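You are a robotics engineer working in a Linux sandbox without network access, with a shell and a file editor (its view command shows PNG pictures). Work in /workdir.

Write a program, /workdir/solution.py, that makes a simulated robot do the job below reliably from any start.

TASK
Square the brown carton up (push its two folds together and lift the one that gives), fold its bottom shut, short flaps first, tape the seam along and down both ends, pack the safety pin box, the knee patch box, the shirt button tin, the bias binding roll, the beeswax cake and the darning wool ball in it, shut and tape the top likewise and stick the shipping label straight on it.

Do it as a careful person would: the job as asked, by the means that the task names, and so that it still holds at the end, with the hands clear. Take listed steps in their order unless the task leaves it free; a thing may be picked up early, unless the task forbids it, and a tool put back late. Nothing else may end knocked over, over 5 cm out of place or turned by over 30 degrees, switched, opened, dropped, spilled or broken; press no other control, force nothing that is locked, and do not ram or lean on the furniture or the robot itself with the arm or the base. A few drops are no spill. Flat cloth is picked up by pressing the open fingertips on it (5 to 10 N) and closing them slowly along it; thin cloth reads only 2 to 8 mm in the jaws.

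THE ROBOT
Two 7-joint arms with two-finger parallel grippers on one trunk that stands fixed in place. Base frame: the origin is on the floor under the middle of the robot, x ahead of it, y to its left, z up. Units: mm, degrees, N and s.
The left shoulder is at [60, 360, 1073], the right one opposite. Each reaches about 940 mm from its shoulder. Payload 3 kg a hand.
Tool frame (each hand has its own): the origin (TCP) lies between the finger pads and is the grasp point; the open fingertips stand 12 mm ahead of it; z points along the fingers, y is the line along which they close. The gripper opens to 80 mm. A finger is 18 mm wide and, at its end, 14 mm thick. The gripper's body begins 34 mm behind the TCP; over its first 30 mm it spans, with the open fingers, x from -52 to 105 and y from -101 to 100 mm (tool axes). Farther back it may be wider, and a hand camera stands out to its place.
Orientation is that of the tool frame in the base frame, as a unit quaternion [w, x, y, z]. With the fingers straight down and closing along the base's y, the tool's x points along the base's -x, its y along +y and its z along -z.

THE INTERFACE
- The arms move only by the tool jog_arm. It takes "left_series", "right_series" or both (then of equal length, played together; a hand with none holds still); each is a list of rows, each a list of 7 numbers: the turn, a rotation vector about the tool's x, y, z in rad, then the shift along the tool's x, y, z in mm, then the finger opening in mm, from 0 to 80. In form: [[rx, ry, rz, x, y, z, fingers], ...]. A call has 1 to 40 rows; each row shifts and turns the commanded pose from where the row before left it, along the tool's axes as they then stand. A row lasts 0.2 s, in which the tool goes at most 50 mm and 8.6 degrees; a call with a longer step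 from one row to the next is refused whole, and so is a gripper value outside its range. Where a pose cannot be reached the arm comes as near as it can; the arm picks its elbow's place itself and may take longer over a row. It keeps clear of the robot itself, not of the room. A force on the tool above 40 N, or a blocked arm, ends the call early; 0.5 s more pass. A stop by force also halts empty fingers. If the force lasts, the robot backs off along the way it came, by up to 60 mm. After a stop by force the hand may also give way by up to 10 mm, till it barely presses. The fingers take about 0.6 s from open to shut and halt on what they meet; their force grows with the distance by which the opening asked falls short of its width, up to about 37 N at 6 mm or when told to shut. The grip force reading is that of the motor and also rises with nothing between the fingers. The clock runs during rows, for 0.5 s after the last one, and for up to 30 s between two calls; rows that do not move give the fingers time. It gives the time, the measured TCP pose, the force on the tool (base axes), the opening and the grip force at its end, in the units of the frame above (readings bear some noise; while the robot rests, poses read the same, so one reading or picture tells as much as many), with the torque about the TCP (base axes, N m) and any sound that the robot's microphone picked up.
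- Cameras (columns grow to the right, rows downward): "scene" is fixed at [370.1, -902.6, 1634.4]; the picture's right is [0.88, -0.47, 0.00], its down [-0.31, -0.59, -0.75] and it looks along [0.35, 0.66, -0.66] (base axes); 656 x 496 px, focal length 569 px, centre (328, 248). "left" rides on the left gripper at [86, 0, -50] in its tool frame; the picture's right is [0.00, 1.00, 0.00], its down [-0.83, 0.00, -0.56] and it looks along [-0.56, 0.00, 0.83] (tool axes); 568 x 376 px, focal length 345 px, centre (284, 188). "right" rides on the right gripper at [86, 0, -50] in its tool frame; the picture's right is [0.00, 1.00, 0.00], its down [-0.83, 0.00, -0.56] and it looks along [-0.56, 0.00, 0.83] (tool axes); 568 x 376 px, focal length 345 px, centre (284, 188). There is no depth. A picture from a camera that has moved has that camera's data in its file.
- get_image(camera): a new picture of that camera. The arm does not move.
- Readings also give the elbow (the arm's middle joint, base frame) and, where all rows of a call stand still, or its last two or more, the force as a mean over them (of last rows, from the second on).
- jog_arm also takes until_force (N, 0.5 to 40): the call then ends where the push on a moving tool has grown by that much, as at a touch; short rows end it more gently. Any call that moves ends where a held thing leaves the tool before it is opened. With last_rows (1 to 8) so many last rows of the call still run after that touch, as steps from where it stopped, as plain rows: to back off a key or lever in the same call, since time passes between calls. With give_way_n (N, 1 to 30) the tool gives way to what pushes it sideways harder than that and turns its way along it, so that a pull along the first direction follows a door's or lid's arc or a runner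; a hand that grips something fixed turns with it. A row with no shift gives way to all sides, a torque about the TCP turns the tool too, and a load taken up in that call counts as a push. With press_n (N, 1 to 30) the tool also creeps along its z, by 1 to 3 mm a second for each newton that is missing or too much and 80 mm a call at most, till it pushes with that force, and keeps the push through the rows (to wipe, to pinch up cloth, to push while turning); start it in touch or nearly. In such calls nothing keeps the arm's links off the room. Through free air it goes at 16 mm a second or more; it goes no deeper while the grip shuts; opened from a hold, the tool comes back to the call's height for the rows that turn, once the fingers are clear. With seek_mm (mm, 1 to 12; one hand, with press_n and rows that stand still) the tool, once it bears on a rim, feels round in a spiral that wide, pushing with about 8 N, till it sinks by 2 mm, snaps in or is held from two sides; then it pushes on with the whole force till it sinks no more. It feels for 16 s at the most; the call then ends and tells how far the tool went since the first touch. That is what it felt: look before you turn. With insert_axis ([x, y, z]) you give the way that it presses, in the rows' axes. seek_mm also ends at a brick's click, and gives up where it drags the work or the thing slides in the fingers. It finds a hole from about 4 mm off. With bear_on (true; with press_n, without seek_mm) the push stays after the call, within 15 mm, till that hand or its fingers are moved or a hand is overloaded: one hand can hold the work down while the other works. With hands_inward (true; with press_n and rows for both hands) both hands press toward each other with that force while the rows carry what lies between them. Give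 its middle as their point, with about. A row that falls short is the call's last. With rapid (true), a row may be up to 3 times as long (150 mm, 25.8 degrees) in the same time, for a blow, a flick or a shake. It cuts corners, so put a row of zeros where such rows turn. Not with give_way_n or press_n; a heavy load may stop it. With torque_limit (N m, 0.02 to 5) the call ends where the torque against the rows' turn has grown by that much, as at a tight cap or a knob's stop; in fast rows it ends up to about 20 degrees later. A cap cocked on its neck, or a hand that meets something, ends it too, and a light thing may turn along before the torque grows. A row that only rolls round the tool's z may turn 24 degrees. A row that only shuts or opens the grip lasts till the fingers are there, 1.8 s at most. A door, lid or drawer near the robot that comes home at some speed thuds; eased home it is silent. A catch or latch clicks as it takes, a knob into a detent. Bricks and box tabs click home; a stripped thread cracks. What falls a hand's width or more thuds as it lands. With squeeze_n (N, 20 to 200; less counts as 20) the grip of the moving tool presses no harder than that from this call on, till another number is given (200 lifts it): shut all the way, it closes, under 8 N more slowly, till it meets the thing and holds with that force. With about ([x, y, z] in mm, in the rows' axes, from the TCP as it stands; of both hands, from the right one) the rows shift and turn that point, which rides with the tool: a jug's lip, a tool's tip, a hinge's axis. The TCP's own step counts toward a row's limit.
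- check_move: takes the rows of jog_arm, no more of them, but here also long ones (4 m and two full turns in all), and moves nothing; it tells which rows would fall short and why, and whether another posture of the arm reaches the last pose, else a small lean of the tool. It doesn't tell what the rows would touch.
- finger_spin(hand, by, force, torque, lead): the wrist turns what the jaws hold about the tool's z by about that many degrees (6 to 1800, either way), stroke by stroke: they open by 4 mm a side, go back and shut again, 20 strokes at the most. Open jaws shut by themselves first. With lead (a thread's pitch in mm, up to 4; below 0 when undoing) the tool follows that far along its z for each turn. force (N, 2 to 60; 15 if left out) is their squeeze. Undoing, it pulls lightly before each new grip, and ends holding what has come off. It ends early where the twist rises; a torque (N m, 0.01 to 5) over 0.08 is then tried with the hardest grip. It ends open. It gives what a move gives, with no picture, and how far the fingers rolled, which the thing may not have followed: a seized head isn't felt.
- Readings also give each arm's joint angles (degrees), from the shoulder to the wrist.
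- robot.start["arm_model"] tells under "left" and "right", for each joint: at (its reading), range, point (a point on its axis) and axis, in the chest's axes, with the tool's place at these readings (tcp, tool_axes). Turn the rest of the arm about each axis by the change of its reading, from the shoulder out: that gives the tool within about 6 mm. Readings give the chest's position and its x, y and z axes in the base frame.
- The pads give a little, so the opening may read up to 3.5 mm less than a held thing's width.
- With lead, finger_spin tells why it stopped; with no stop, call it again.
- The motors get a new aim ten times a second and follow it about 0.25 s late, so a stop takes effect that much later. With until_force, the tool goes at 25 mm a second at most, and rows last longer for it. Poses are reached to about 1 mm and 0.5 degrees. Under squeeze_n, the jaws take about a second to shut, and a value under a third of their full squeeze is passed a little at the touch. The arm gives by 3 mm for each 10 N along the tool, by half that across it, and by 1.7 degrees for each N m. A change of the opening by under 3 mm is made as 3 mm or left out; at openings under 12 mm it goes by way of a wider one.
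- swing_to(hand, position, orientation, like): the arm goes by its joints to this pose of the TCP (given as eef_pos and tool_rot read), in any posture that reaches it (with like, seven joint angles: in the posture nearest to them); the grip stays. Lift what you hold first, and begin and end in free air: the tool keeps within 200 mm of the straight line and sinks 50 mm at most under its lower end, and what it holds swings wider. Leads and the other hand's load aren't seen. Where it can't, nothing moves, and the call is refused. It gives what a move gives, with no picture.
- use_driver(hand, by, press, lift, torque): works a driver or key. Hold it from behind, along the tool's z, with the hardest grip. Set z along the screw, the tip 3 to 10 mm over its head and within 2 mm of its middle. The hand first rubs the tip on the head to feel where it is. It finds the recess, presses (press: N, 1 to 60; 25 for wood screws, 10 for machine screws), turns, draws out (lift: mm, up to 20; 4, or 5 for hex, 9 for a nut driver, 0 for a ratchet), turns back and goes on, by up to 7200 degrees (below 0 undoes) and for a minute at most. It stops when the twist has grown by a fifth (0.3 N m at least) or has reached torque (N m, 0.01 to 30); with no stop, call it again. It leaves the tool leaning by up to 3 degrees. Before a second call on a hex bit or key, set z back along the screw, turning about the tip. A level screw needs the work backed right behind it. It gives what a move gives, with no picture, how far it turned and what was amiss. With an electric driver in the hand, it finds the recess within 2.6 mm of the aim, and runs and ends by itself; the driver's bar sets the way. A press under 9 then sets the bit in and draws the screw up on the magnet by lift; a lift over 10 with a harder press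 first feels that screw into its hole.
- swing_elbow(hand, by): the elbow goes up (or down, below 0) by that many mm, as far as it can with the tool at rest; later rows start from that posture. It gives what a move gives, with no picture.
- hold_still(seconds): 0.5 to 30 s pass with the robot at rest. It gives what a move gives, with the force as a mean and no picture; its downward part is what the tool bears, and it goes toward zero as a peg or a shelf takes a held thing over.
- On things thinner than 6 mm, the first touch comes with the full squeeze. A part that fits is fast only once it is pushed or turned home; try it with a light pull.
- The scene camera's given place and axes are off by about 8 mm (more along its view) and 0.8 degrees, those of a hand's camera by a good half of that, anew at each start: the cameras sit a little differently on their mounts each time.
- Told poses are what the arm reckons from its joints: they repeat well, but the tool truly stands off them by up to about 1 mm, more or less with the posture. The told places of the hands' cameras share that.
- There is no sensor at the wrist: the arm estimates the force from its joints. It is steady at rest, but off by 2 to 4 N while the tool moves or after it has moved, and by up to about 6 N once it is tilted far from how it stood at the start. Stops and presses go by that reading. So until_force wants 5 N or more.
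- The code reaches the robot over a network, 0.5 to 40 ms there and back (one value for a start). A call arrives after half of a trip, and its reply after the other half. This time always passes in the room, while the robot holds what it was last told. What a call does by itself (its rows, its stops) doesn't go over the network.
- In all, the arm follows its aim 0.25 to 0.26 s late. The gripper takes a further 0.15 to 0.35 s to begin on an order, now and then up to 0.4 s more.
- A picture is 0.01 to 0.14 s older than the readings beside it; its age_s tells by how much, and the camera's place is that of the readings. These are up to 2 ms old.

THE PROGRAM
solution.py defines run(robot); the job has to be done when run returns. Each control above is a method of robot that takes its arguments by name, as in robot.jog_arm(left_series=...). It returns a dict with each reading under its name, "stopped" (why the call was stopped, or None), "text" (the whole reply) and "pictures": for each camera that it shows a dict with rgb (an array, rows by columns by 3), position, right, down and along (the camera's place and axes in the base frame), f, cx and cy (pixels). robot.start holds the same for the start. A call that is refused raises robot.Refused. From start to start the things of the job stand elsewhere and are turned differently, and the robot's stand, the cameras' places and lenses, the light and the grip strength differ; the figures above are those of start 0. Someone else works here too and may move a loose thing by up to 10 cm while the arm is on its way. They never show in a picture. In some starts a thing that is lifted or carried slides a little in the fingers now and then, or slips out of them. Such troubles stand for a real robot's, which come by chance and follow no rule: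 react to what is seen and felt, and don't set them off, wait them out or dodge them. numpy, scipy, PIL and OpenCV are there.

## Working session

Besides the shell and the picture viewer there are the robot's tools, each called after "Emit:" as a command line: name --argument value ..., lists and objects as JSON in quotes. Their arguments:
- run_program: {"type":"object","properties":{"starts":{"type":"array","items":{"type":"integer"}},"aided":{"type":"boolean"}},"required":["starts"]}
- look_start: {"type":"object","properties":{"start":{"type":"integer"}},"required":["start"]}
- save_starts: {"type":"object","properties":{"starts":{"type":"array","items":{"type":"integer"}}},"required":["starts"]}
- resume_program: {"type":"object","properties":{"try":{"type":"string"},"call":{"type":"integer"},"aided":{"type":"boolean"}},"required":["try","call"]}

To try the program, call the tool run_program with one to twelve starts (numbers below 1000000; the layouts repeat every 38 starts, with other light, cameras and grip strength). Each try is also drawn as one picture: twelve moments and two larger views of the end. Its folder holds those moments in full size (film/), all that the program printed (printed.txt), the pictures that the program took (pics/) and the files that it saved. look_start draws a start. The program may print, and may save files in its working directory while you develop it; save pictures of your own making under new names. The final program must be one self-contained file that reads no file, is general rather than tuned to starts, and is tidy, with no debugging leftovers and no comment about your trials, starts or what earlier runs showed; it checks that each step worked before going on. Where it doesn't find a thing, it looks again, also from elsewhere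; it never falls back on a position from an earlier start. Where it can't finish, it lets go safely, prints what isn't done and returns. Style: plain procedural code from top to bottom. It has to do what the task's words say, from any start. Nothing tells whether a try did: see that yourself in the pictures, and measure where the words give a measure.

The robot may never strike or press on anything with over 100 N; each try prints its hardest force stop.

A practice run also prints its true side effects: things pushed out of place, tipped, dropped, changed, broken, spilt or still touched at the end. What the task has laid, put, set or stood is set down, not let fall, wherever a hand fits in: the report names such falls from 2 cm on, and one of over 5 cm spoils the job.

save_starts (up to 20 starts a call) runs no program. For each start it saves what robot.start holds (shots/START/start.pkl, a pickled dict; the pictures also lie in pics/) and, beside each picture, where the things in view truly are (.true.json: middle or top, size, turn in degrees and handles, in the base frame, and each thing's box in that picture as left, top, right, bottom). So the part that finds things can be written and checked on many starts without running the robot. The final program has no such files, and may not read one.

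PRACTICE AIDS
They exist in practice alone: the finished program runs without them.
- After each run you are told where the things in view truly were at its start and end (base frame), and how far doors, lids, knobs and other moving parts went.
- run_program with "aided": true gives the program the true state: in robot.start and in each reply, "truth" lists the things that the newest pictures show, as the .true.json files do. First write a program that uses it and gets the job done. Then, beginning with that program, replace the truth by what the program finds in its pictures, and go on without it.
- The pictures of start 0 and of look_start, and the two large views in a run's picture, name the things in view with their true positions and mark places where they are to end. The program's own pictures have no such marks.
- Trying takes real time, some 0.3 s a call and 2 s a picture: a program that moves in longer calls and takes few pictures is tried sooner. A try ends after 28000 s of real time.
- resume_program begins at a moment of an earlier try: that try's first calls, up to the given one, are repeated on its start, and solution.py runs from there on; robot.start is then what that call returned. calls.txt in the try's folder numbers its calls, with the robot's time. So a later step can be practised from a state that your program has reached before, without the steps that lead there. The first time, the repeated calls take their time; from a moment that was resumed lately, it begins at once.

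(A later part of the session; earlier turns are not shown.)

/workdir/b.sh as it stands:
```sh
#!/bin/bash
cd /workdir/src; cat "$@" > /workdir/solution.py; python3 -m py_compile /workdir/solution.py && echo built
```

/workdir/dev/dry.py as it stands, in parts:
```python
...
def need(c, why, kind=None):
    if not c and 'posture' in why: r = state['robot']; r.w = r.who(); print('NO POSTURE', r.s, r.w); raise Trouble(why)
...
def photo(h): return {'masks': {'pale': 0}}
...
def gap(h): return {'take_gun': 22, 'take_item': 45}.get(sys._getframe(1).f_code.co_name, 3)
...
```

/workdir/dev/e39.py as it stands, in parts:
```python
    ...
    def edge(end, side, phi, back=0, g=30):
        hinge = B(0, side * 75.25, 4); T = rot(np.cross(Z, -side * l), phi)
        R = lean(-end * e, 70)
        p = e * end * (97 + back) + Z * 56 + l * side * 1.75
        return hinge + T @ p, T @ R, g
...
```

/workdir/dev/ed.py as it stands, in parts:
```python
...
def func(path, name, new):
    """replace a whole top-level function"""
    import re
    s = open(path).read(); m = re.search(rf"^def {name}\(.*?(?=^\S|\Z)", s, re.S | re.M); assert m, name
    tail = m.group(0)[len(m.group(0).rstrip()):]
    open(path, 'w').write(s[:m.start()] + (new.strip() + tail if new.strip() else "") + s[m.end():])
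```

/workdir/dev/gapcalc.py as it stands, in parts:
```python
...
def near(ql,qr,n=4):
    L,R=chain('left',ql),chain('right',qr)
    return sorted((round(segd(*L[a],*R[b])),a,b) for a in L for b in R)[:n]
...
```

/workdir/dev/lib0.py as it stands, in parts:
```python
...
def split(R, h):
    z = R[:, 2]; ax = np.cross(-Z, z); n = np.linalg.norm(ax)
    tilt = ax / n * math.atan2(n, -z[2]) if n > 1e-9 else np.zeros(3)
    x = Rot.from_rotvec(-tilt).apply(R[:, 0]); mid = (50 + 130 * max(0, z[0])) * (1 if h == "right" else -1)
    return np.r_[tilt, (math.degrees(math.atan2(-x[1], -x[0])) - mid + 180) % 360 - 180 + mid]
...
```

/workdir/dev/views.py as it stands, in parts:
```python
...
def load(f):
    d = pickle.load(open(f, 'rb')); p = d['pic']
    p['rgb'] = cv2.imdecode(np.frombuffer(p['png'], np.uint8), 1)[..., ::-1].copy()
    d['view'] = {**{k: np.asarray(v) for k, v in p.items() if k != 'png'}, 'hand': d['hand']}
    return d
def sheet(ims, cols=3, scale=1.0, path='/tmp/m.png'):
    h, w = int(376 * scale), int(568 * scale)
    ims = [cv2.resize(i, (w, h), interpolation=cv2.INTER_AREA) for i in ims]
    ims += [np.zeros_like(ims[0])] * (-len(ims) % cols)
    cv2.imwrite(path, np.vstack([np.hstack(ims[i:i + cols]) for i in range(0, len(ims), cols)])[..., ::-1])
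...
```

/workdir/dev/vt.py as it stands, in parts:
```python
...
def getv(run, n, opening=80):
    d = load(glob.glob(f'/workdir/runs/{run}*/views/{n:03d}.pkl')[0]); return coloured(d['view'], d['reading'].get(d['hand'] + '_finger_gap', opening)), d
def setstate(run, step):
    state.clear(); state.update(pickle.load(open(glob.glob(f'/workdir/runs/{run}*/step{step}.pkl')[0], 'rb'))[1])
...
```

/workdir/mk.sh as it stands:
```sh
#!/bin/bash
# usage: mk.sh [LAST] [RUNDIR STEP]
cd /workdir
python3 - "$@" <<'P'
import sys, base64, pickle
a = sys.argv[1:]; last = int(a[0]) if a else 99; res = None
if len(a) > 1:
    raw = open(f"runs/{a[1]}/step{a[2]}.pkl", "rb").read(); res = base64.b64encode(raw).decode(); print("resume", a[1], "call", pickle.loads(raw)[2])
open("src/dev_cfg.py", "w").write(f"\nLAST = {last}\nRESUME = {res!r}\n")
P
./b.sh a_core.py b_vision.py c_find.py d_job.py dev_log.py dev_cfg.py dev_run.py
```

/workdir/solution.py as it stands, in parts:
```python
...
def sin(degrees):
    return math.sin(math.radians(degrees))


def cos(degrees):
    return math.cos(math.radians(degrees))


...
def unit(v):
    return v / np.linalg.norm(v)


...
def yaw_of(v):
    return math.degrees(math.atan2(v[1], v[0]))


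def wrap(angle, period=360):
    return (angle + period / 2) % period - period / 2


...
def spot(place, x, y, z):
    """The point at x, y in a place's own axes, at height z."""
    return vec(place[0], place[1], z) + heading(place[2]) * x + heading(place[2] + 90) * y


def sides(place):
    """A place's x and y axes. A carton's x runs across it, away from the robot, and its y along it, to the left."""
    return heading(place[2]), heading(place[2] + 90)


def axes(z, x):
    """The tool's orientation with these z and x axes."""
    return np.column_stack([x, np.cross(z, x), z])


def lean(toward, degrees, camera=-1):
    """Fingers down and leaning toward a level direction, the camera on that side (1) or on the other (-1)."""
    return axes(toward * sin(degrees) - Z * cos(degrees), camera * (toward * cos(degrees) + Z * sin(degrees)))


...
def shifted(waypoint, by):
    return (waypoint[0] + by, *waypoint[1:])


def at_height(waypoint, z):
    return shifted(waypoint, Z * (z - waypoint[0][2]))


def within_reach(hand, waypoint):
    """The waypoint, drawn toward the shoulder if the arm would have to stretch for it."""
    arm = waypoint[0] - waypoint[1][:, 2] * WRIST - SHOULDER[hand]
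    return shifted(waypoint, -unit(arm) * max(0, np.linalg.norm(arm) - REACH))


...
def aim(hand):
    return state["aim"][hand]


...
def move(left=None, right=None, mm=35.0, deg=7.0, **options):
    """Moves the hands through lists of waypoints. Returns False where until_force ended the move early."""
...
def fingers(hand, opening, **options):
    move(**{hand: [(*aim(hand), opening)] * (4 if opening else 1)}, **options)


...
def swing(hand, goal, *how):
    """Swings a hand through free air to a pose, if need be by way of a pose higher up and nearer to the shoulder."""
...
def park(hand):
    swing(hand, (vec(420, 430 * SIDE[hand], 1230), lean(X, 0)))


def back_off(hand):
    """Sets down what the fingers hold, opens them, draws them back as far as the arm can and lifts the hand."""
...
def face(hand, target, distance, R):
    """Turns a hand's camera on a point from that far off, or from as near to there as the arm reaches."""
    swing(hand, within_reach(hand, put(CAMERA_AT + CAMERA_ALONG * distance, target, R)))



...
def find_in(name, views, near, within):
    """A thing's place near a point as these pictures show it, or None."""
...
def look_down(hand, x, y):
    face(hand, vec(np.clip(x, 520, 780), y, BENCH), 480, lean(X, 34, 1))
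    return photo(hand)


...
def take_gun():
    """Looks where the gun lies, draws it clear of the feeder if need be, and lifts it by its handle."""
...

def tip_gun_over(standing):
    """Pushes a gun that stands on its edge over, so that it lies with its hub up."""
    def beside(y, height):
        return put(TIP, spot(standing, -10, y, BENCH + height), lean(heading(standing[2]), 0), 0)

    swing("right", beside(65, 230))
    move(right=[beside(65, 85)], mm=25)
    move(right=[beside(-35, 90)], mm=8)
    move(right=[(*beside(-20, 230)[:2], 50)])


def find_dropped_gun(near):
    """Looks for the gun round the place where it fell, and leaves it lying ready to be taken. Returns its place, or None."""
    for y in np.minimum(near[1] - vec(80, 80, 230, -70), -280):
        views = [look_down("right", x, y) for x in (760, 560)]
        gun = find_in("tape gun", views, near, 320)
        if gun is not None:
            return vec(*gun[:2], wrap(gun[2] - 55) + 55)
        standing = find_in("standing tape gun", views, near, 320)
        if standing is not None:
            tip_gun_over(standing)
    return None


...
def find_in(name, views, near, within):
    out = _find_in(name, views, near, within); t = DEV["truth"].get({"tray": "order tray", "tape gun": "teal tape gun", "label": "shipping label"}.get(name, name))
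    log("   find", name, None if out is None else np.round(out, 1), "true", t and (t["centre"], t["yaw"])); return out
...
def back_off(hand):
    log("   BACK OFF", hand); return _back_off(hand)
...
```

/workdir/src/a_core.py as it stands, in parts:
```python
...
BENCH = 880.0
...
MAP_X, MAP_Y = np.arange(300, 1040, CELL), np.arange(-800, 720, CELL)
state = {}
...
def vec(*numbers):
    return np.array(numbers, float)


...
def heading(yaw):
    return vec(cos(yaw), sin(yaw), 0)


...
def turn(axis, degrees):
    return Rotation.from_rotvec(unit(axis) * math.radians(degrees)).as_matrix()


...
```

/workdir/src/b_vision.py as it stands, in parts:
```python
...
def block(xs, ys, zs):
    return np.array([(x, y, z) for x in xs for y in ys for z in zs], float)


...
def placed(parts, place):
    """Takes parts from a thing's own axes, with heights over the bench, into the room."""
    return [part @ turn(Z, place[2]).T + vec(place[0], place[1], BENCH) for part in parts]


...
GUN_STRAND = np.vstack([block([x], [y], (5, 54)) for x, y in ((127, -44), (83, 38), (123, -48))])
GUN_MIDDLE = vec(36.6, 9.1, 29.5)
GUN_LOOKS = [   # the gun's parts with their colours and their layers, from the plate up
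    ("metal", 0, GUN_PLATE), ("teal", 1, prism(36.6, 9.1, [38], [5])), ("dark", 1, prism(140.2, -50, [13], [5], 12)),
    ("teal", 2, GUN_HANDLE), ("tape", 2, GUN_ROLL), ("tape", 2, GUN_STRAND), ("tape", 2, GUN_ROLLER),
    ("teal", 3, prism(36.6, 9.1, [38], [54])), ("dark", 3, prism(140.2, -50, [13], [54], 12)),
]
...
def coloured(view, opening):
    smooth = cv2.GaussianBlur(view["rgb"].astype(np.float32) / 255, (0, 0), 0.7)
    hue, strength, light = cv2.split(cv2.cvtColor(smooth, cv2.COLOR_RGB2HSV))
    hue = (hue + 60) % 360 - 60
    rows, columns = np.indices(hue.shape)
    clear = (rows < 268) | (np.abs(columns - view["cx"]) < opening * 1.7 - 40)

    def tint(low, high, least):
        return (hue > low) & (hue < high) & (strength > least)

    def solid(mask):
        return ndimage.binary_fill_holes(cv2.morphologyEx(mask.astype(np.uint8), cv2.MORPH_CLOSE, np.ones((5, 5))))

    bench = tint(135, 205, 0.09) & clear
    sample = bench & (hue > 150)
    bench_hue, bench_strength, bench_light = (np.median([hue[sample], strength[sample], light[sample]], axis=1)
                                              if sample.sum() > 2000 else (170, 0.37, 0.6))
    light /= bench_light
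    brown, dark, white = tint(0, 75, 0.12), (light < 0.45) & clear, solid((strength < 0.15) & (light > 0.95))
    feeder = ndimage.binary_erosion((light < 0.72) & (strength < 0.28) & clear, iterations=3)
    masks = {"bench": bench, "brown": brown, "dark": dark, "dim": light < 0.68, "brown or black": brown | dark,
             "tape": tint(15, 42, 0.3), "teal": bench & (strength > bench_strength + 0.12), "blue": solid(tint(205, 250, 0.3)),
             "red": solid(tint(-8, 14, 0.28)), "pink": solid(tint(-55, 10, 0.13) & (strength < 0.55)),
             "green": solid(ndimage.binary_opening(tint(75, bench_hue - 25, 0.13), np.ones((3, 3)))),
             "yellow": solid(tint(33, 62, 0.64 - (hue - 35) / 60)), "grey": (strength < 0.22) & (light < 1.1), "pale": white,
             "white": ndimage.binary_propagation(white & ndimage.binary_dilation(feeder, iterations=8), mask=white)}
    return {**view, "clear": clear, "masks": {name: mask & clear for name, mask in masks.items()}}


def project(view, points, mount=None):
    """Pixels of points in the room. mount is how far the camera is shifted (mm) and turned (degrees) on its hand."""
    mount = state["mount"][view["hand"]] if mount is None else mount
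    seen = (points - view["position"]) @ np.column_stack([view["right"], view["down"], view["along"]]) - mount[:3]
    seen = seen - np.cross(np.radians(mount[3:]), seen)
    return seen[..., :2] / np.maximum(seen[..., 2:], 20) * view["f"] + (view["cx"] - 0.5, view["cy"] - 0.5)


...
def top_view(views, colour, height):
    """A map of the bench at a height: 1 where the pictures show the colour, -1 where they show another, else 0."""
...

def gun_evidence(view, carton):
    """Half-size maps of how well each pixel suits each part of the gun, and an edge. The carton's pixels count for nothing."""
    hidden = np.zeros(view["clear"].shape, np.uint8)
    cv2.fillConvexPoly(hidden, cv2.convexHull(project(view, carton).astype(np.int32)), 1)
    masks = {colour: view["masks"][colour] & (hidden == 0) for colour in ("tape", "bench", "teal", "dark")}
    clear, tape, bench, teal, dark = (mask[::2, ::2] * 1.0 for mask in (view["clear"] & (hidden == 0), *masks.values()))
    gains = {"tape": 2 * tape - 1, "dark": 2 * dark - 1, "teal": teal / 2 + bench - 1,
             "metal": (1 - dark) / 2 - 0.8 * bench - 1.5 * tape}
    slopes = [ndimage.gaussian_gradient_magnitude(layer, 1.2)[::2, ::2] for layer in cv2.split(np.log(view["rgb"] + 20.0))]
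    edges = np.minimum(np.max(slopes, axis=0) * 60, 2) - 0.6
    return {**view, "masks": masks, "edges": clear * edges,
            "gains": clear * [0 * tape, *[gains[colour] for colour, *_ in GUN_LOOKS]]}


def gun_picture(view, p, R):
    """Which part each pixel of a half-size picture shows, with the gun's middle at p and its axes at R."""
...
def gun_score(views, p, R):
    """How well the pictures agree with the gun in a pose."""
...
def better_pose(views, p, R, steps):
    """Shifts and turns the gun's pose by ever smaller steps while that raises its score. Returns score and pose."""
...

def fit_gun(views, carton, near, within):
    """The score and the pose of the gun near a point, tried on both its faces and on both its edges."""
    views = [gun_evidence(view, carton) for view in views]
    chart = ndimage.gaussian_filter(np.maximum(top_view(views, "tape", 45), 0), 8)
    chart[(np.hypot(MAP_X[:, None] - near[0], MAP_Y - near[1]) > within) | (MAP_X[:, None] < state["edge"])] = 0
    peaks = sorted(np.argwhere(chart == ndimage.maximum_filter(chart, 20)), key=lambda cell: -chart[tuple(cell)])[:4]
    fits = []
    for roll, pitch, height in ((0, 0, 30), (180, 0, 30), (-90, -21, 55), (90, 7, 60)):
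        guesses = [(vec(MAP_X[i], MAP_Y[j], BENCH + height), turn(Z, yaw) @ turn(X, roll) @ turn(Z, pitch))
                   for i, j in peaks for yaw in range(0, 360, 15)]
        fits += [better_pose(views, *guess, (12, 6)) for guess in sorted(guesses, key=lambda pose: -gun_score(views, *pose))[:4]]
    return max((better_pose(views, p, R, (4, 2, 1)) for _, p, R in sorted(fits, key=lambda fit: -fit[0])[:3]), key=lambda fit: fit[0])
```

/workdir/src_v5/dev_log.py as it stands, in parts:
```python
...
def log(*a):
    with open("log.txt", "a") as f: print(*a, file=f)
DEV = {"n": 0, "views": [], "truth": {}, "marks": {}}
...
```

```bash
cd /workdir/dev; cat vt.py; cat > g7.py <<'E'
import vt, time, sys
from vt import *
CASES = [('111_start172', 4, (135,137,147,149)), ('111_start154', 13, (365,367,381,383)), ('107_start61', 4, (135,137,151,153))]
ims = []
for run, step, ns in CASES:
    setstate(run if run != '107_start61' else '093_start61', step); views = [getv(run, n)[0] for n in ns]
    for v in views:
        im = v['rgb'].copy()
        smooth = cv2.GaussianBlur(v["rgb"].astype(np.float32) / 255, (0, 0), 0.7)
        hue, strength, light = cv2.split(cv2.cvtColor(smooth, cv2.COLOR_RGB2HSV))
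        m = (hue > 15) & (hue < 42)
        im[m & (strength > 0.3)] = (255, 255, 0)
        im[m & (strength > 0.45)] = (255, 0, 0)
        im[m & (strength > 0.55)] = (255, 0, 255)
        ims.append(im)
sheet(ims, 4, 0.7)
E
python3 g7.py
```

```text
import sys, glob, pickle; sys.path.insert(0,'/workdir/dev')
from views import load, sheet
exec("".join(open('/workdir/src/' + f).read() for f in ('a_core.py', 'b_vision.py', 'c_find.py', 'd_job.py')))
np.set_printoptions(precision=2, suppress=True, linewidth=200)
def getv(run, n, opening=80):
    d = load(glob.glob(f'/workdir/runs/{run}*/views/{n:03d}.pkl')[0]); return coloured(d['view'], d['reading'].get(d['hand'] + '_finger_gap', opening)), d
def setstate(run, step):
    state.clear(); state.update(pickle.load(open(glob.glob(f'/workdir/runs/{run}*/step{step}.pkl')[0], 'rb'))[1])
def draw(view, parts, col=(255,0,255)):
    im = view['rgb'].copy()
    for p in silhouette(view, parts)[2]: cv2.circle(im, (int(p[0]), int(p[1])), 1, col, -1)
    return im
```

View /tmp/m.png

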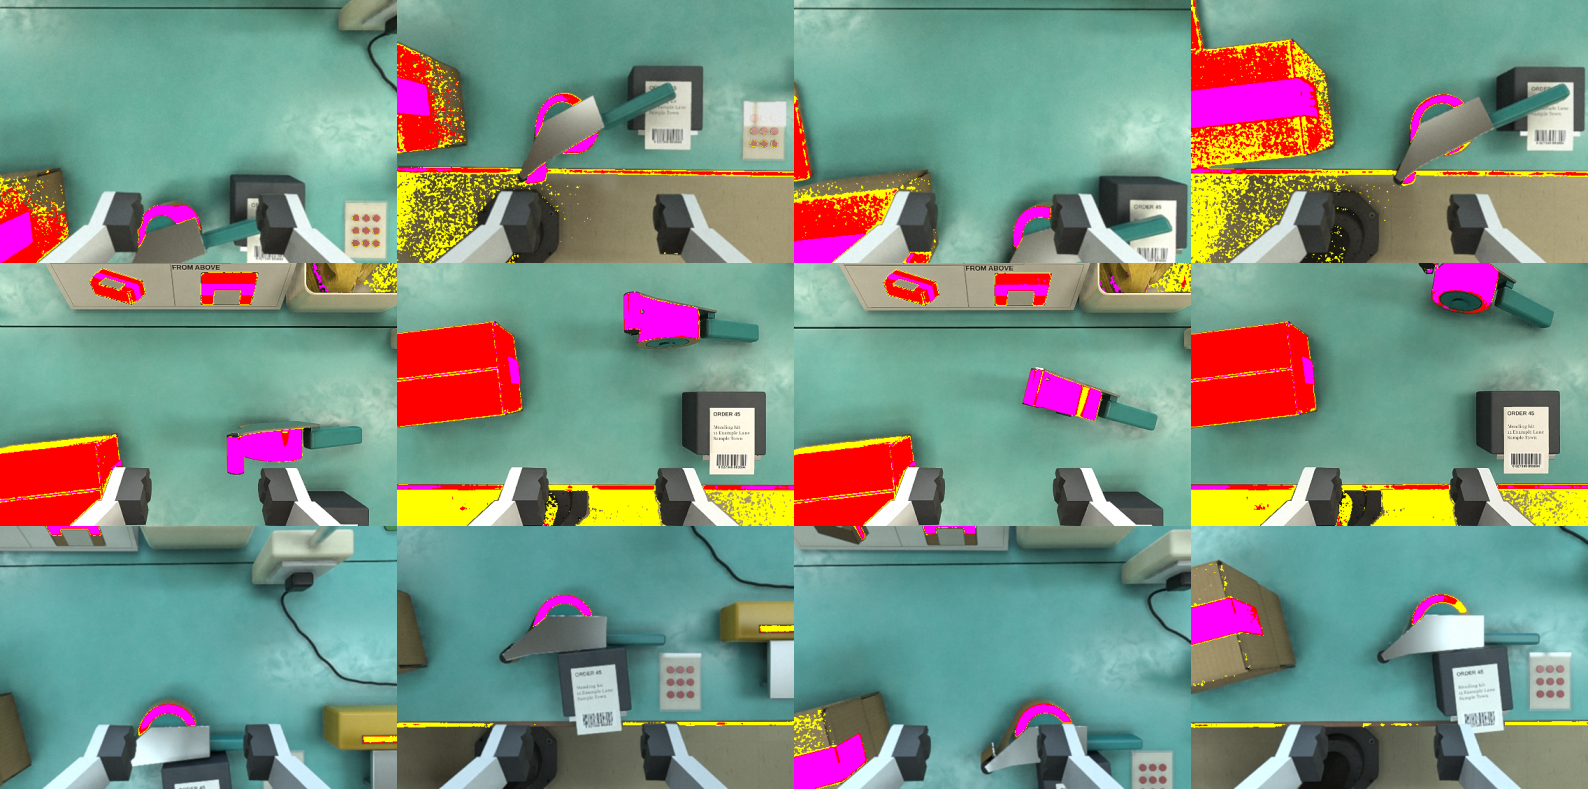

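```bash
cd /workdir; python3 - <<'E'
import sys; sys.path.insert(0,'dev'); from ed import *
sub(B, '"tape": tint(15, 42, 0.3)', '"tape": tint(15, 42, 0.45)')
func(B, 'fit_gun', '''def fit_gun(views, carton, near, within):
    """The score and the pose of the gun near a point, tried on both its faces and on both its edges."""
    views = [gun_evidence(view, carton) for view in views]
    chart = np.max([top_view([view], "tape", 45) for view in views], axis=0) > 0
    chart = ndimage.gaussian_filter(ndimage.binary_opening(chart, np.ones((2, 2))) * 1.0, 8)
    chart[(np.hypot(MAP_X[:, None] - near[0], MAP_Y - near[1]) > within) | (MAP_X[:, None] < state["edge"])] = 0
    peaks = sorted(np.argwhere(chart == ndimage.maximum_filter(chart, 20)), key=lambda cell: -chart[tuple(cell)])[:3]
    starts = [vec(MAP_X[i], MAP_Y[j], BENCH) + off for i, j in peaks for off in (0, *(heading(yaw) * 30 for yaw in range(0, 360, 60)))]
    fits = []
    for roll, pitch, height in ((0, 0, 30), (180, 0, 30), (-90, -21, 55), (90, 7, 60)):
        guesses = [(start + Z * height, turn(Z, yaw) @ turn(X, roll) @ turn(Z, pitch)) for start in starts for yaw in range(0, 360, 20)]
        fits += [better_pose(views, *guess, (12, 6)) for guess in sorted(guesses, key=lambda pose: -gun_score(views, *pose))[:4]]
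    return max((better_pose(views, p, R, (4, 2, 1)) for _, p, R in sorted(fits, key=lambda fit: -fit[0])[:3]), key=lambda fit: fit[0])
''')
E
cd dev; OMP_NUM_THREADS=1 python3 g6t.py
```

```text
111_start172 (135, 137) 1612 4.0s origin [ 574. -416.  937.] yaw 117 up [-0.38 -0.37 -0.85]
111_start172 (147, 149) 1287 3.8s origin [ 576. -418.  935.] yaw 115 up [-0.32 -0.17 -0.93]
111_start172 (135, 137, 147, 149) 1393 7.7s origin [ 575. -418.  935.] yaw 116 up [-0.31 -0.24 -0.92]
111_start154 (365, 367) 1666 3.8s origin [ 683. -441.  918.] yaw 92 up [ 0.38 -0.92 -0.  ]
111_start154 (373, 375) 2081 3.7s origin [ 685. -439.  919.] yaw 91 up [ 0.36 -0.93 -0.08]
111_start154 (381, 383) 1839 3.7s origin [ 747. -444.  922.] yaw 76 up [ 0.39 -0.92 -0.04]
107_start61 (135, 137) 48 3.6s origin [ 406. -766.  918.] yaw 180 up [ 0.36 -0.91  0.19]
107_start61 (151, 153) 18 2.8s origin [ 356. -733.  907.] yaw -120 up [ 0.    0.37 -0.93]
```

View /tmp/m.png

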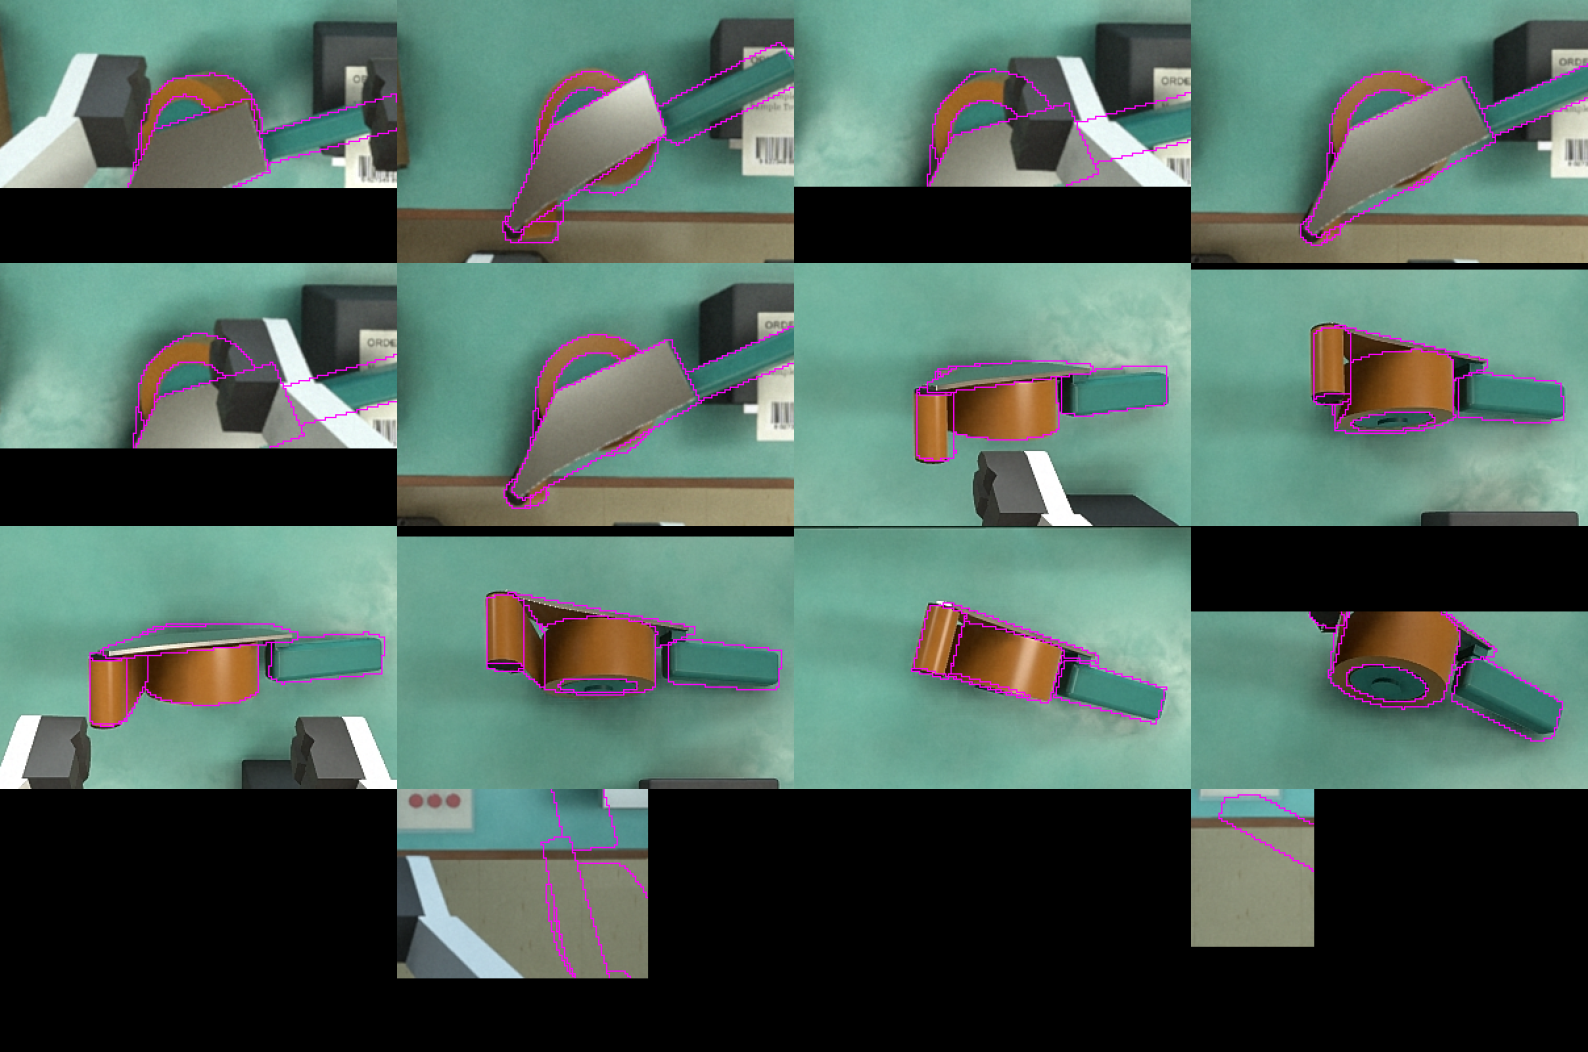

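```bash
cd /workdir/dev; cat > g8.py <<'E'
import vt, time, sys
from vt import *
setstate('093_start61', 4); views = [getv('107_start61', n)[0] for n in (135,137)]
print(state['edge'], state['box'], state['mount'])
carton = placed([block((-95, 95), (-128, 128), (0, 173))], state["box"])[0]
for v in views: print(v['masks']['tape'].sum(), gun_evidence(v, carton)['masks']['tape'].sum(), v['position'])
views = [gun_evidence(view, carton) for view in views]
chart = np.max([top_view([view], "tape", 45) for view in views], axis=0) > 0
print(chart.sum())
c2 = ndimage.gaussian_filter(ndimage.binary_opening(chart, np.ones((2, 2))) * 1.0, 8)
print(c2.max(), [(MAP_X[i], MAP_Y[j]) for i, j in [np.unravel_index(c2.argmax(), c2.shape)]])
E
OMP_NUM_THREADS=1 python3 g8.py
```

```text
436 [604.22  20.31   8.07] {'left': array([-0.25,  3.17, -2.86, -0.2 ,  0.06, -0.43]), 'right': array([  1.6 ,   0.83, -10.84,  -0.16,  -0.07,   0.31])}
1814 1814 [ 762.2 -446.9 1360.6]
1238 1238 [ 561.6 -446.6 1360.2]
202
0.2267349488268295 [(np.int64(656), np.int64(-392))]
```

```bash
cd /workdir/dev; cat >> g8.py <<'E'
best = []
for yaw in (70, 90, 110):
    for off in (0, 20, 40):
        r = vt.better_pose(views, vec(650 - off, -390, 910), turn(Z, yaw) @ turn(X, 180), (12, 6, 3)); best.append(r); print(yaw, off, round(r[0]), r[1], r[2][2])
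sc, p, R = max(best, key=lambda r: r[0])
ims = []
for v in views:
    pic = vt.gun_picture(v, p, R); im = v['rgb'].copy(); big = cv2.resize(pic, im.shape[1::-1], interpolation=cv2.INTER_NEAREST)
    im[cv2.morphologyEx(big, cv2.MORPH_GRADIENT, np.ones((2, 2))) > 0] = (255, 0, 255); ims.append(im)
    for k in range(1, 10): print(GUN_LOOKS[k-1][0], (pic == k).sum(), v['gains'][k][pic == k].sum().round())
sheet(ims, 2, 1.3)
E
OMP_NUM_THREADS=1 python3 g8.py
```

```text
436 [604.22  20.31   8.07] {'left': array([-0.25,  3.17, -2.86, -0.2 ,  0.06, -0.43]), 'right': array([  1.6 ,   0.83, -10.84,  -0.16,  -0.07,   0.31])}
1814 1814 [ 762.2 -446.9 1360.6]
1238 1238 [ 561.6 -446.6 1360.2]
202
0.2267349488268295 [(np.int64(656), np.int64(-392))]
70 0 691 [ 614. -390.  910.] [ 0.2  -0.16 -0.97]
70 20 691 [ 618. -390.  904.] [ 0.09  0.05 -0.99]
70 40 682 [ 613. -390.  910.] [ 0.18 -0.19 -0.96]
90 0 687 [ 623. -390.  901.] [ 0.06  0.2  -0.98]
90 20 707 [ 618. -390.  904.] [ 0.1   0.   -0.99]
90 40 677 [ 616. -390.  901.] [ 0.   -0.1  -0.99]
110 0 694 [ 614. -390.  910.] [ 0.2  -0.17 -0.97]
110 20 675 [ 618. -390.  898.] [ 0.12  0.04 -0.99]
110 40 617 [ 613. -390.  916.] [ 0.3  -0.2  -0.93]
metal 1722 -348.0
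teal 177 20.0
dark 52 0.0
teal 532 114.0
tape 445 141.0
tape 34 -19.0
tape 49 0.0
teal 0 0.0
dark 0 0.0
metal 1695 203.0
teal 174 38.0
dark 60 -14.0
teal 378 34.0
tape 342 220.0
tape 33 -33.0
tape 11 -11.0
teal 0 0.0
dark 0 0.0
```

View /tmp/m.png

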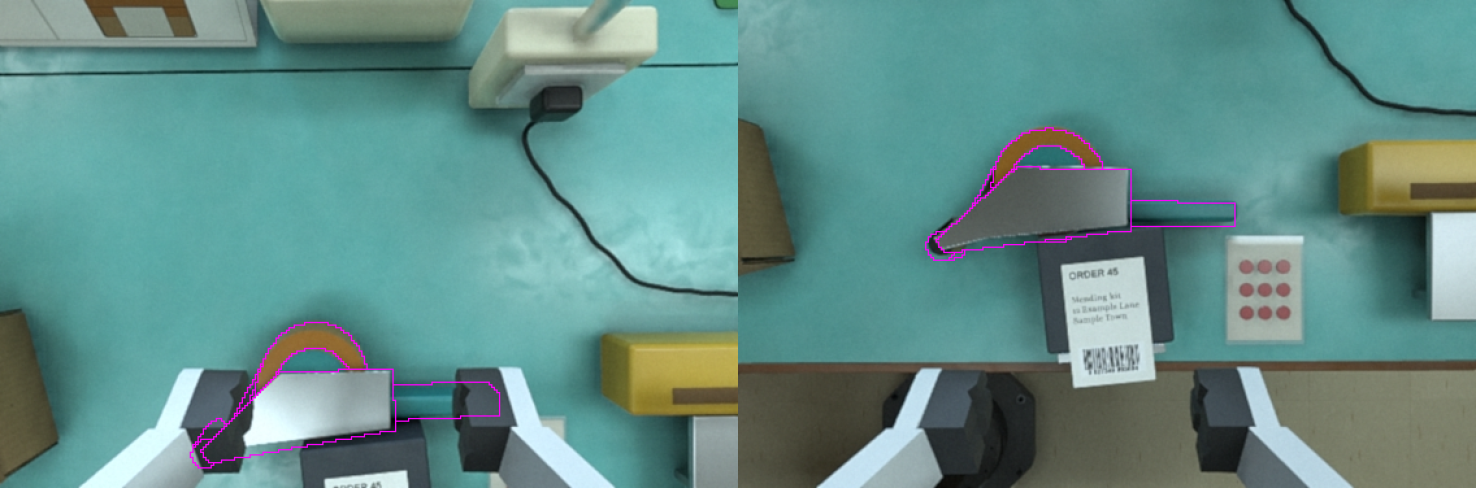

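```bash
cd /workdir; python3 - <<'E'
import sys; sys.path.insert(0,'dev'); from ed import *
func(B, 'fit_gun', '''def fit_gun(views, carton, near, within):
    """The score and the pose of the gun near a point, tried on both its faces and on both its edges."""
    views = [gun_evidence(view, carton) for view in views]
    chart = np.max([top_view([view], "tape", 45) for view in views], axis=0) > 0
    chart = ndimage.gaussian_filter(ndimage.binary_opening(chart, np.ones((2, 2))) * 1.0, 8)
    chart[(np.hypot(MAP_X[:, None] - near[0], MAP_Y - near[1]) > within) | (MAP_X[:, None] < state["edge"])] = 0
    peaks = np.argwhere((chart == ndimage.maximum_filter(chart, 20)) & (chart > 0.06))
    fits = [(0, near, np.eye(3))]
    for i, j in sorted(peaks, key=lambda cell: -chart[tuple(cell)])[:3]:
        for roll, pitch, height in ((0, 0, 30), (180, 0, 30), (-90, -21, 55), (90, 7, 60)):
            guesses = [(vec(MAP_X[i] + dx, MAP_Y[j] + dy, BENCH + height), turn(Z, yaw) @ turn(X, roll) @ turn(Z, pitch))
                       for dx, dy in itertools.product((-25, 0, 25), repeat=2) for yaw in range(0, 360, 20)]
            guesses.sort(key=lambda guess: -gun_score(views, *guess))
            fits += [better_pose(views, *guess, (12, 6)) for guess in guesses[:3]]
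    fits.sort(key=lambda fit: -fit[0])
    return max((better_pose(views, p, R, (4, 2, 1)) for _, p, R in fits[:3]), key=lambda fit: fit[0])
''')
func(B, 'gun_evidence', '''def gun_evidence(view, carton):
    """Half-size maps of how well each pixel suits each part of the gun, and an edge. The carton's pixels count for nothing."""
    hidden = np.zeros(view["clear"].shape, np.uint8)
    cv2.fillConvexPoly(hidden, cv2.convexHull(project(view, carton).astype(np.int32)), 1)
    masks = {colour: view["masks"][colour] & (hidden == 0) for colour in ("tape", "bench", "teal", "dark", "plain")}
    clear, tape, bench, teal, dark, plain = (mask[::2, ::2] * 1.0 for mask in (view["clear"] & (hidden == 0), *masks.values()))
    gains = {"tape": 2 * tape - 1, "dark": 2 * dark - 1, "teal": teal / 2 + bench - 1,
             "metal": (1 - dark) / 2 - 0.8 * bench * (1 - plain) - 1.5 * tape}
    slopes = [ndimage.gaussian_gradient_magnitude(layer, 1.2)[::2, ::2] for layer in cv2.split(np.log(view["rgb"] + 20.0))]
    edges = np.minimum(np.max(slopes, axis=0) * 60, 2) - 0.6
    return {**view, "masks": masks, "edges": clear * edges,
            "gains": clear * [0 * tape, *[gains[colour] for colour, *_ in GUN_LOOKS]]}
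''')
sub(B, '''             "tape": tint(15, 42, 0.45), "teal": bench & (strength > bench_strength + 0.12), "blue": solid(tint(205, 250, 0.3)),
''', '''             "tape": tint(15, 42, 0.45), "teal": bench & (strength > bench_strength + 0.12),
             "plain": strength < 0.55 * bench_strength, "blue": solid(tint(205, 250, 0.3)),
''')
E
cd dev; OMP_NUM_THREADS=1 python3 g6t.py; python3 - <<'E'
import glob, json, numpy as np
out=[]
for f in sorted(glob.glob('/workdir/shots/*/pics/*scene.true.json')):
    d=json.load(open(f)); T=d.get('things',d) if isinstance(d,dict) else d
    g=[t for t in T if 'gun' in t['name']]; l=[t for t in T if t['name']=='shipping label']
    if g: out.append((int(f.split('/')[3]), [round(v) for v in g[0]['centre']], round(g[0]['yaw']), l and [round(v) for v in l[0]['centre']]))
for o in sorted(out)[:38]: print(o, end='; ')
E
```

```text
111_start172 (135, 137) 1635 7.4s origin [ 574. -417.  937.] yaw 116 up [-0.37 -0.34 -0.86]
111_start172 (147, 149) 1295 3.1s origin [ 574. -419.  937.] yaw 116 up [-0.34 -0.25 -0.9 ]
111_start172 (135, 137, 147, 149) 1404 17.2s origin [ 574. -418.  933.] yaw 116 up [-0.34 -0.28 -0.9 ]
111_start154 (365, 367) 1675 6.6s origin [ 683. -440.  921.] yaw 92 up [ 0.38 -0.92 -0.  ]
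111_start154 (373, 375) 2068 6.8s origin [ 684. -440.  916.] yaw 91 up [ 0.36 -0.93 -0.06]
111_start154 (381, 383) 1832 6.6s origin [ 747. -447.  919.] yaw 76 up [ 0.37 -0.93 -0.04]
107_start61 (135, 137) 1441 2.9s origin [ 609. -428.  902.] yaw 88 up [ 0.    0.04 -1.  ]
107_start61 (151, 153) 1095 2.8s origin [ 604. -433.  926.] yaw 89 up [-0.18 -0.13 -0.98]
(1, [651, -435, 909], 2, [610, -585, 955]); (3, [751, -334, 909], -5, [722, -508, 955]); (7, [710, -369, 909], 0, [634, -510, 955]); (8, [729, -338, 909], 7, [669, -505, 955]); (9, [546, -435, 909], -3, [506, -598, 955]); (11, [701, -276, 909], -1, [604, -435, 955]); (15, [596, -318, 909], -4, [567, -488, 955]); (18, [647, -373, 909], 5, [577, -530, 955]); (22, [621, -479, 909], 4, [510, -637, 955]); (23, [629, -293, 909], -3, [488, -450, 955]); (26, [710, -419, 909], 0, []); (29, [715, -270, 909], -1, [600, -431, 955]); (30, [623, -423, 909], -4, [485, -593, 955]); (33, [566, -326, 909], -9, [462, -503, 955]); (34, [774, -470, 909], 1, [641, -643, 955]); 
```

```bash
cd /workdir; python3 - <<'E'
import sys; sys.path.insert(0,'dev'); from ed import *
func(D, 'tip_gun_over', '''def grip_fallen_gun(point, R, opening, width, squeeze):
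    way = [(point - R[:, 2] * mm, R, opening) for mm in (150, 45, 0)]
    swing("right", within_reach("right", way[0]), way[1:])
    move(right=way[1:2], mm=20)
    move(right=way[2:], mm=5, until_force=8)
    need(np.linalg.norm(aim("right")[0] - point) < 10, "the fingers met the tape gun", Miss)
    fingers("right", 0, squeeze_n=squeeze)
    need(abs(gap("right") - width) < 7, "the fingers did not get the tape gun", Miss)


def turn_gun_over(middle, lie, home):
    """Lifts a gun that lies on a face by its handle's end, so lightly that it hangs, and lays it down from its nose, hub up."""
    end, down = middle + lie @ (HANDLE_END - GUN_MIDDLE), unit(lie[:, 1] * lie[2, 1] - Z)
    R, ahead = axes(down, np.cross(lie[:, 1], down)) @ turn(Y, 15), sides(home)[0]
    grip_fallen_gun(end, R, 48, 22, 20)
    arc = [(end + heading(yaw_of(lie[:, 0])) * 200 * (1 - cos(a)) + Z * 350 * sin(a), R) for a in range(10, 91, 10)]
    move(right=[within_reach("right", waypoint) for waypoint in (*arc, (vec(600, home[1], 1310), R))], mm=15)
    down = [(spot(home, 200 * cos(a) - 138, -18, BENCH + 260 * cos(a * 0.9)), lean(ahead, 45 - a / 2)) for a in range(0, 91, 10)]
    swing("right", (vec(600, home[1], 1310), lean(ahead, 0)), [at_height(down[0], 1290), *down])
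    move(right=[at_height(down[0], 1290), at_height(down[0], 1215)], mm=15, deg=3)
    move(right=down[:1], mm=5, until_force=5)
    touched = aim("right")[0][2]
    move(right=[at_height(waypoint, min(touched, waypoint[0][2])) for waypoint in down[2:]], mm=10, deg=3)
    fingers("right", 48)
    move(right=[at_height(aim("right"), 1130)])


def lay_gun_flat(middle, lie, home):
    """Takes a gun that stands on an edge by its roll, and sets it down leaning so far that it settles on its plate."""
    up = np.sign(lie[2, 1])
    held, in_hand = vec(-17, 36 * up, 0), axes(-Y * up, -X)
    grip_fallen_gun(middle + lie @ held, lie @ in_hand, 80, 52, 200)
    leaning = turn(Z, home[2]) @ turn(X, 46 * up)
    way = [(spot(home, 37, 25 - 60 * up, BENCH + height) + leaning @ held, leaning @ in_hand) for height in (280, 110, 45)]
    move(right=[within_reach("right", at_height(aim("right"), 1200))], mm=20)
    swing("right", way[0], way)
    move(right=way[1:2], mm=20)
    move(right=way[2:], mm=5, until_force=6)
    fingers("right", 80)
    back = shifted(aim("right"), -aim("right")[1][:, 2] * 60)
    move(right=[back], mm=6)
    move(right=[at_height(back, 1130)])


def right_gun(near, carton):
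    """Looks closely at a gun that has not fallen hub up, and lays it so where it belongs."""
    views = []
    for R in (lean(X, 34, 1), lean(Y, 10), lean(X, 0)):
        face("right", near, 380, R)
        views.append(photo("right"))
    _, middle, lie = fit_gun(views, carton, near, 90)
    try:
        (turn_gun_over if abs(lie[2, 1]) < 0.7 else lay_gun_flat)(middle, lie, state["gun's home"])
    except Miss:
        back_off("right")
''')
func(D, 'find_dropped_gun', '''def find_dropped_gun(near, carton):
    """Looks for the gun round the place where it fell, and leaves it lying ready to be taken. Returns its place, or None."""
    for _ in range(5):
        for y in np.minimum(near[1] - vec(80, 230, -70), -280):
            views = [look_down("right", x, y) for x in (760, 560)]
            gun = find_in("tape gun", views, near, 320)
            if gun is not None:
                return vec(*gun[:2], wrap(gun[2] - 55) + 55)
            score, middle, _ = fit_gun(views, carton, near, 350)
            if score > 600:
                right_gun(middle, carton)
                near = aim("right")[0]
                break
        else:
            break
    return None
''')
sub(D, 'find_dropped_gun(near)\n', 'find_dropped_gun(near, *placed([block((-95, 95), (-128, 128), (0, top + 5 - BENCH))], box))\n')
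sub(B, 'GUN_MIDDLE = vec(36.6, 9.1, 29.5)', 'GUN_MIDDLE, HANDLE_END = vec(36.6, 9.1, 29.5), vec(-138, -18, 29)')
E
cat >> src/dev_log.py <<'E'
_fit_gun = fit_gun
def fit_gun(views, carton, near, within):
    sc, p, R = _fit_gun(views, carton, near, within); t = DEV["truth"].get("teal tape gun")
    log(f"   gun {sc:.0f}", (p + R @ (vec(0, 0, 29) - GUN_MIDDLE)).round(), round(yaw_of(R[:, 0])), R[2].round(2), "true", t and (t["centre"], t["yaw"], t.get("tilt"))); return sc, p, R
E
cat > dev/edrop.py <<'E'

def drops():
    rng = np.random.default_rng(int(state["reading"]["time_s"] * 100) + int(state["box"][0] * 100))
    carton = placed([block((-125, 125), (-190, 190), (0, 12))], state["box"])[0]
    home = state["tape gun"].copy()
    for kind in rng.permutation(4):
        take_gun()
        y = home[1]
        up = X * cos(38) + Z * sin(38)
        p, R = [(vec(home[0], y + 110, 1010), axes(X, Y)), (vec(home[0], y - 40, 1075), axes(X, -Y * cos(15) - Z * sin(15))),
                (vec(home[0] + 40, y + 110, 1130), axes(up, Y)), (vec(home[0], y - 30, 1130), axes(up, -Y))][kind]
        p[0] = np.clip(p[0], 660, 740); R = turn(Z, rng.uniform(-20, 20)) @ R
        log("DROP", kind)
        try:
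            move(right=[at_height(aim("right"), 1220)])
            swing("right", (p + Z * 150, R), [(p, R)])
            move(right=[(p, R)])
            fingers("right", 80)
            move(right=[shifted(aim("right"), -aim("right")[1][:, 2] * 60)])
        except Trouble as t: log("drop trouble", t); fingers("right", 80)
        near = aim("right")[0]
        move(right=[at_height(aim("right"), 1220)]); park("right")
        state["tape gun"] = find_dropped_gun(near, carton)
        log("RESULT", kind, state["tape gun"])
        need(state["tape gun"] is not None, "gun lost")
STEPS = STEPS[:1] + [("drops", drops)]
E
./mk.sh 99 && cat dev/edrop.py >> solution.py && python3 -m py_compile solution.py; sed -n 1,200p dev/dry.py | head -60
```

```text
built
import sys, glob, pickle, time; sys.path.insert(0, '/workdir/dev')
import kin, caps as CP, layouts as LY
exec("".join(open('/workdir/src/' + f).read() for f in ('a_core.py', 'b_vision.py', 'c_find.py', 'd_job.py')).replace('if abs(missing) < 1 + stiffness / 4:', 'if True:').replace('offset = -10 * along', 'offset = 0 * along'))
import os; exec(os.environ.get('SET', ''))
np.set_printoptions(precision=0, suppress=True, linewidth=200)
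def grid(xs, ys, zs): return block(np.linspace(*xs), np.linspace(*ys), np.linspace(*zs))
HANDPTS = np.vstack([grid((-18, 18, 2), (-101, 101, 9), (-107, -34, 3)), grid((-52, -27, 2), (-20, 20, 2), (-80, -44, 2)), block([72], (-13, 13), (-49, -81)), block([105], (-13, 13), (-62, -81))])
GUNPTS = np.vstack([GUN_ROLL[::2], GUN_ROLLER[::2], GUN_HANDLE]); GUNPTS = np.column_stack([-45 - GUNPTS[:, 0], GUNPTS[:, 1] + 18, 43.5 - GUNPTS[:, 2]])
def layout(s):
    T = LY.things(s)
    for f in glob.glob(f'/workdir/runs/*_start*/step1.pkl'):
        if int(f.split('_start')[1].split('/')[0]) % 38 == s and os.path.exists(f.replace('step1', 'step0')): T.update(pickle.load(open(f, 'rb'))[3])
    if 'order tray' not in T:
        P = np.array([T[i]['centre'][:2] for i in ITEMS]); u = np.linalg.svd(P - P.mean(0))[2][0]
        T['order tray'] = dict(centre=[*P.mean(0), 887], yaw=yaw_of(u), size=[300, 200, 14])
    lb = T.get('shipping label') or dict(centre=[655, -575, 955], yaw=-90); T['shipping label'] = lb
    if 'teal tape gun' not in T: T['teal tape gun'] = dict(centre=[lb['centre'][0] + 65, lb['centre'][1] + 150, 909], yaw=0)
    if 'brown carton' not in T: g = T['teal tape gun']['centre']; T['brown carton'] = dict(centre=[g[0] - 40, g[1] + 355, 885], yaw=-90)
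    if 'label feeder' not in T: T['label feeder'] = dict(centre=[*spot((*lb['centre'][:2], lb['yaw'] + 90), 26, 0, 0)[:2], 917.5], yaw=lb['yaw'], size=[120, 118, 75])
    return T
class Fake:
    Refused = RuntimeError
    def __init__(self, s, T):
        self.start = pickle.load(open('/workdir/shots/0/start.pkl', 'rb')); self.s = s; self.T = T; self.log = {}
        self.q = {h: np.array(self.start[h + '_joint angles']) for h in HANDS}; self.cmd = {h: kin.fk(h, self.q[h])[:2] for h in HANDS}; self.g = {h: 80 for h in HANDS}
        self.obs = {n: (vec(*t['centre'][:2], t['yaw']), np.array(t['size'][:2]) / 2, t['centre'][2] + t['size'][2] / 2) for n, t in T.items() if 'size' in t and 'carton' not in n and 'gun' not in n and n != 'shipping label'}
        g = T['teal tape gun']; g = vec(*g['centre'][:2], g['yaw'])
        for n, (x, y, hx, hy, top) in {'gun roll': (36.6, 9, 54, 54, 938), 'gun handle': (-94, -18, 60, 11, 927), 'gun nose': (115, -25, 38, 38, 935)}.items(): self.obs[n] = (vec(*spot(g, x, y, 0)[:2], g[2]), vec(hx, hy), top)
    def who(self):
        f = sys._getframe(1); w = []
        while f:
            if f.f_code.co_filename == '<string>' and f.f_code.co_name not in ('move', 'swing', 'swing_straight', 'swing_like', '<genexpr>', 'press', 'fingers', 'park', 'both', 'need', 'set_elbow', '<listcomp>'): w.append(f"{f.f_code.co_name}:{f.f_lineno - OFF}")
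            f = f.f_back
        w = w or ['top']
        return w[0] + '@' + w[-1].split(':')[0][:8]
    def note(self, kind, v, extra=''):
        k = (self.w, kind)
        if k not in self.log or v < self.log[k][0]: self.log[k] = (v, extra)
    def judge(self, moving, carton=False):
        gun = "gun's home" in state
        C = {h: CP.caps(h, self.q[h], gun and h == 'right') for h in HANDS}
        d, a, b = CP.clear(C['left'], C['right'], True); self.note('arms', d + 5, a + '/' + b)
        for h in moving:
            r = kin.M[h]['range']; sl = np.minimum(self.q[h] - r[:, 0], r[:, 1] - self.q[h]); self.note('slack ' + h[0], sl.min() * 2, f'j{sl.argmin() + 1} {self.q[h]}')
            p, R = self.cmd[h]; P, rad, nm = CP.pts({k: v for k, v in C[h].items() if k not in ('body', 'cam', 'fing', 'handle', 'roll')})
            H = np.vstack([HANDPTS] + ([GUNPTS] if gun and h == 'right' and R[2, 2] > -.95 else [])); P = np.vstack([P, p + H @ R.T]); rad = np.r_[rad, np.zeros(len(H))]; nm = np.r_[nm, ['hand'] * len(HANDPTS), ['gun'] * (len(H) - len(HANDPTS))]
            z = np.where(P[:, 0] + rad > state.get('edge', 0), P[:, 2] - rad - BENCH, 999); self.note('obs ' + h[0], z.min(), 'bench/' + nm[z.argmin()])
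            P = np.vstack([P, p + block([0], (-50, 50), [12]) @ R.T]) if carton else P; rad = np.r_[rad, np.zeros(len(P) - len(rad))]; nm = np.r_[nm, ['tip'] * (len(P) - len(nm))]
            for n, (pl, half, top) in {**self.obs, **(state.get('cbox', {}) if carton else {})}.items():
                if 'gun' in n and (gun or 'gun' in self.w) or n == state.get('item') or n in state.get('gone', ()): continue
                L = (P[:, :2] - pl[:2]) @ np.array(sides(pl))[:, :2].T
                hd = np.linalg.norm(L, axis=1) - half[0] if n == 'gun roll' or half[0] == half[1] else np.linalg.norm(np.maximum(np.abs(L) - half, 0), axis=1) + np.minimum((np.abs(L) - half).max(1), 0)
                vz = P[:, 2] - top; dd = np.where((hd > 0) & (vz > 0), np.hypot(hd, vz), np.maximum(hd, vz)) - rad; self.note('obs ' + h[0], dd.min(), n + '/' + nm[dd.argmin()])
    def reply(self):
        r = {'stopped': None, 'text': ''}
        for h in HANDS:
            x, y, z, w = Rotation.from_matrix(self.cmd[h][1]).as_quat()
            r.update({h + '_eef_pos': self.cmd[h][0], h + '_tool_rot': [w, x, y, z], h + '_ft_force': [0, 0, 14 + (h == 'left')], h + '_finger_gap': self.g[h], h + '_joint angles': self.q[h]})
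        return r
    def jog_arm(self, **kw):
```

```bash
cd /workdir; python3 - <<'E'
import sys; sys.path.insert(0,'dev'); from ed import *
func(D, 'turn_gun_over', '''def turn_gun_over(middle, lie, goal):
    """Lifts a gun that lies on a face by its handle's end, so lightly that it hangs, and lays it down from its nose, hub up."""
    def lowering(angle, height):
        return spot(goal, 150 - 288 * sin(angle), -18, BENCH + 40 + height * cos(angle)), lean(sides(goal)[0], 45 - angle / 2)

    end, down = middle + lie @ (HANDLE_END - GUN_MIDDLE), unit(lie[:, 1] * lie[2, 1] - Z)
    R, high = axes(down, np.cross(lie[:, 1], down)) @ turn(Y, 15), vec(600, goal[1], 1310)
    grip_fallen_gun(end, R, 48, 22, 20)
    arc = [(end + heading(yaw_of(lie[:, 0])) * 200 * (1 - cos(a)) + Z * 350 * sin(a), R) for a in range(10, 91, 10)]
    move(right=[within_reach("right", waypoint) for waypoint in (*arc, (high, R))], mm=15)
    swing("right", (high, lean(sides(goal)[0], 0)), [lowering(0, 330), lowering(90, 0)])
    move(right=[lowering(0, 330), lowering(0, 280)], mm=15, deg=3)
    move(right=[lowering(0, 215)], mm=5, until_force=5)
    move(right=[lowering(angle, aim("right")[0][2] - BENCH - 40) for angle in range(10, 91, 10)], mm=10, deg=3)
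    fingers("right", 48)
    move(right=[at_height(aim("right"), 1130)])
''')
sub(D, 'def lay_gun_flat(middle, lie, home):', 'def lay_gun_flat(middle, lie, goal):')
sub(D, 'leaning = turn(Z, home[2]) @', 'leaning = turn(Z, goal[2]) @')
sub(D, 'spot(home, 37, 25 - 60 * up,', 'spot(goal, 37, 25 - 60 * up,')
sub(D, '''(middle, lie, state["gun's home"])''', '''(middle, lie, np.minimum(state["gun's home"], (700, 0, 90)))''')
E
./mk.sh 99 && cat dev/edrop.py >> solution.py && python3 -m py_compile solution.py
```

```text
built
```

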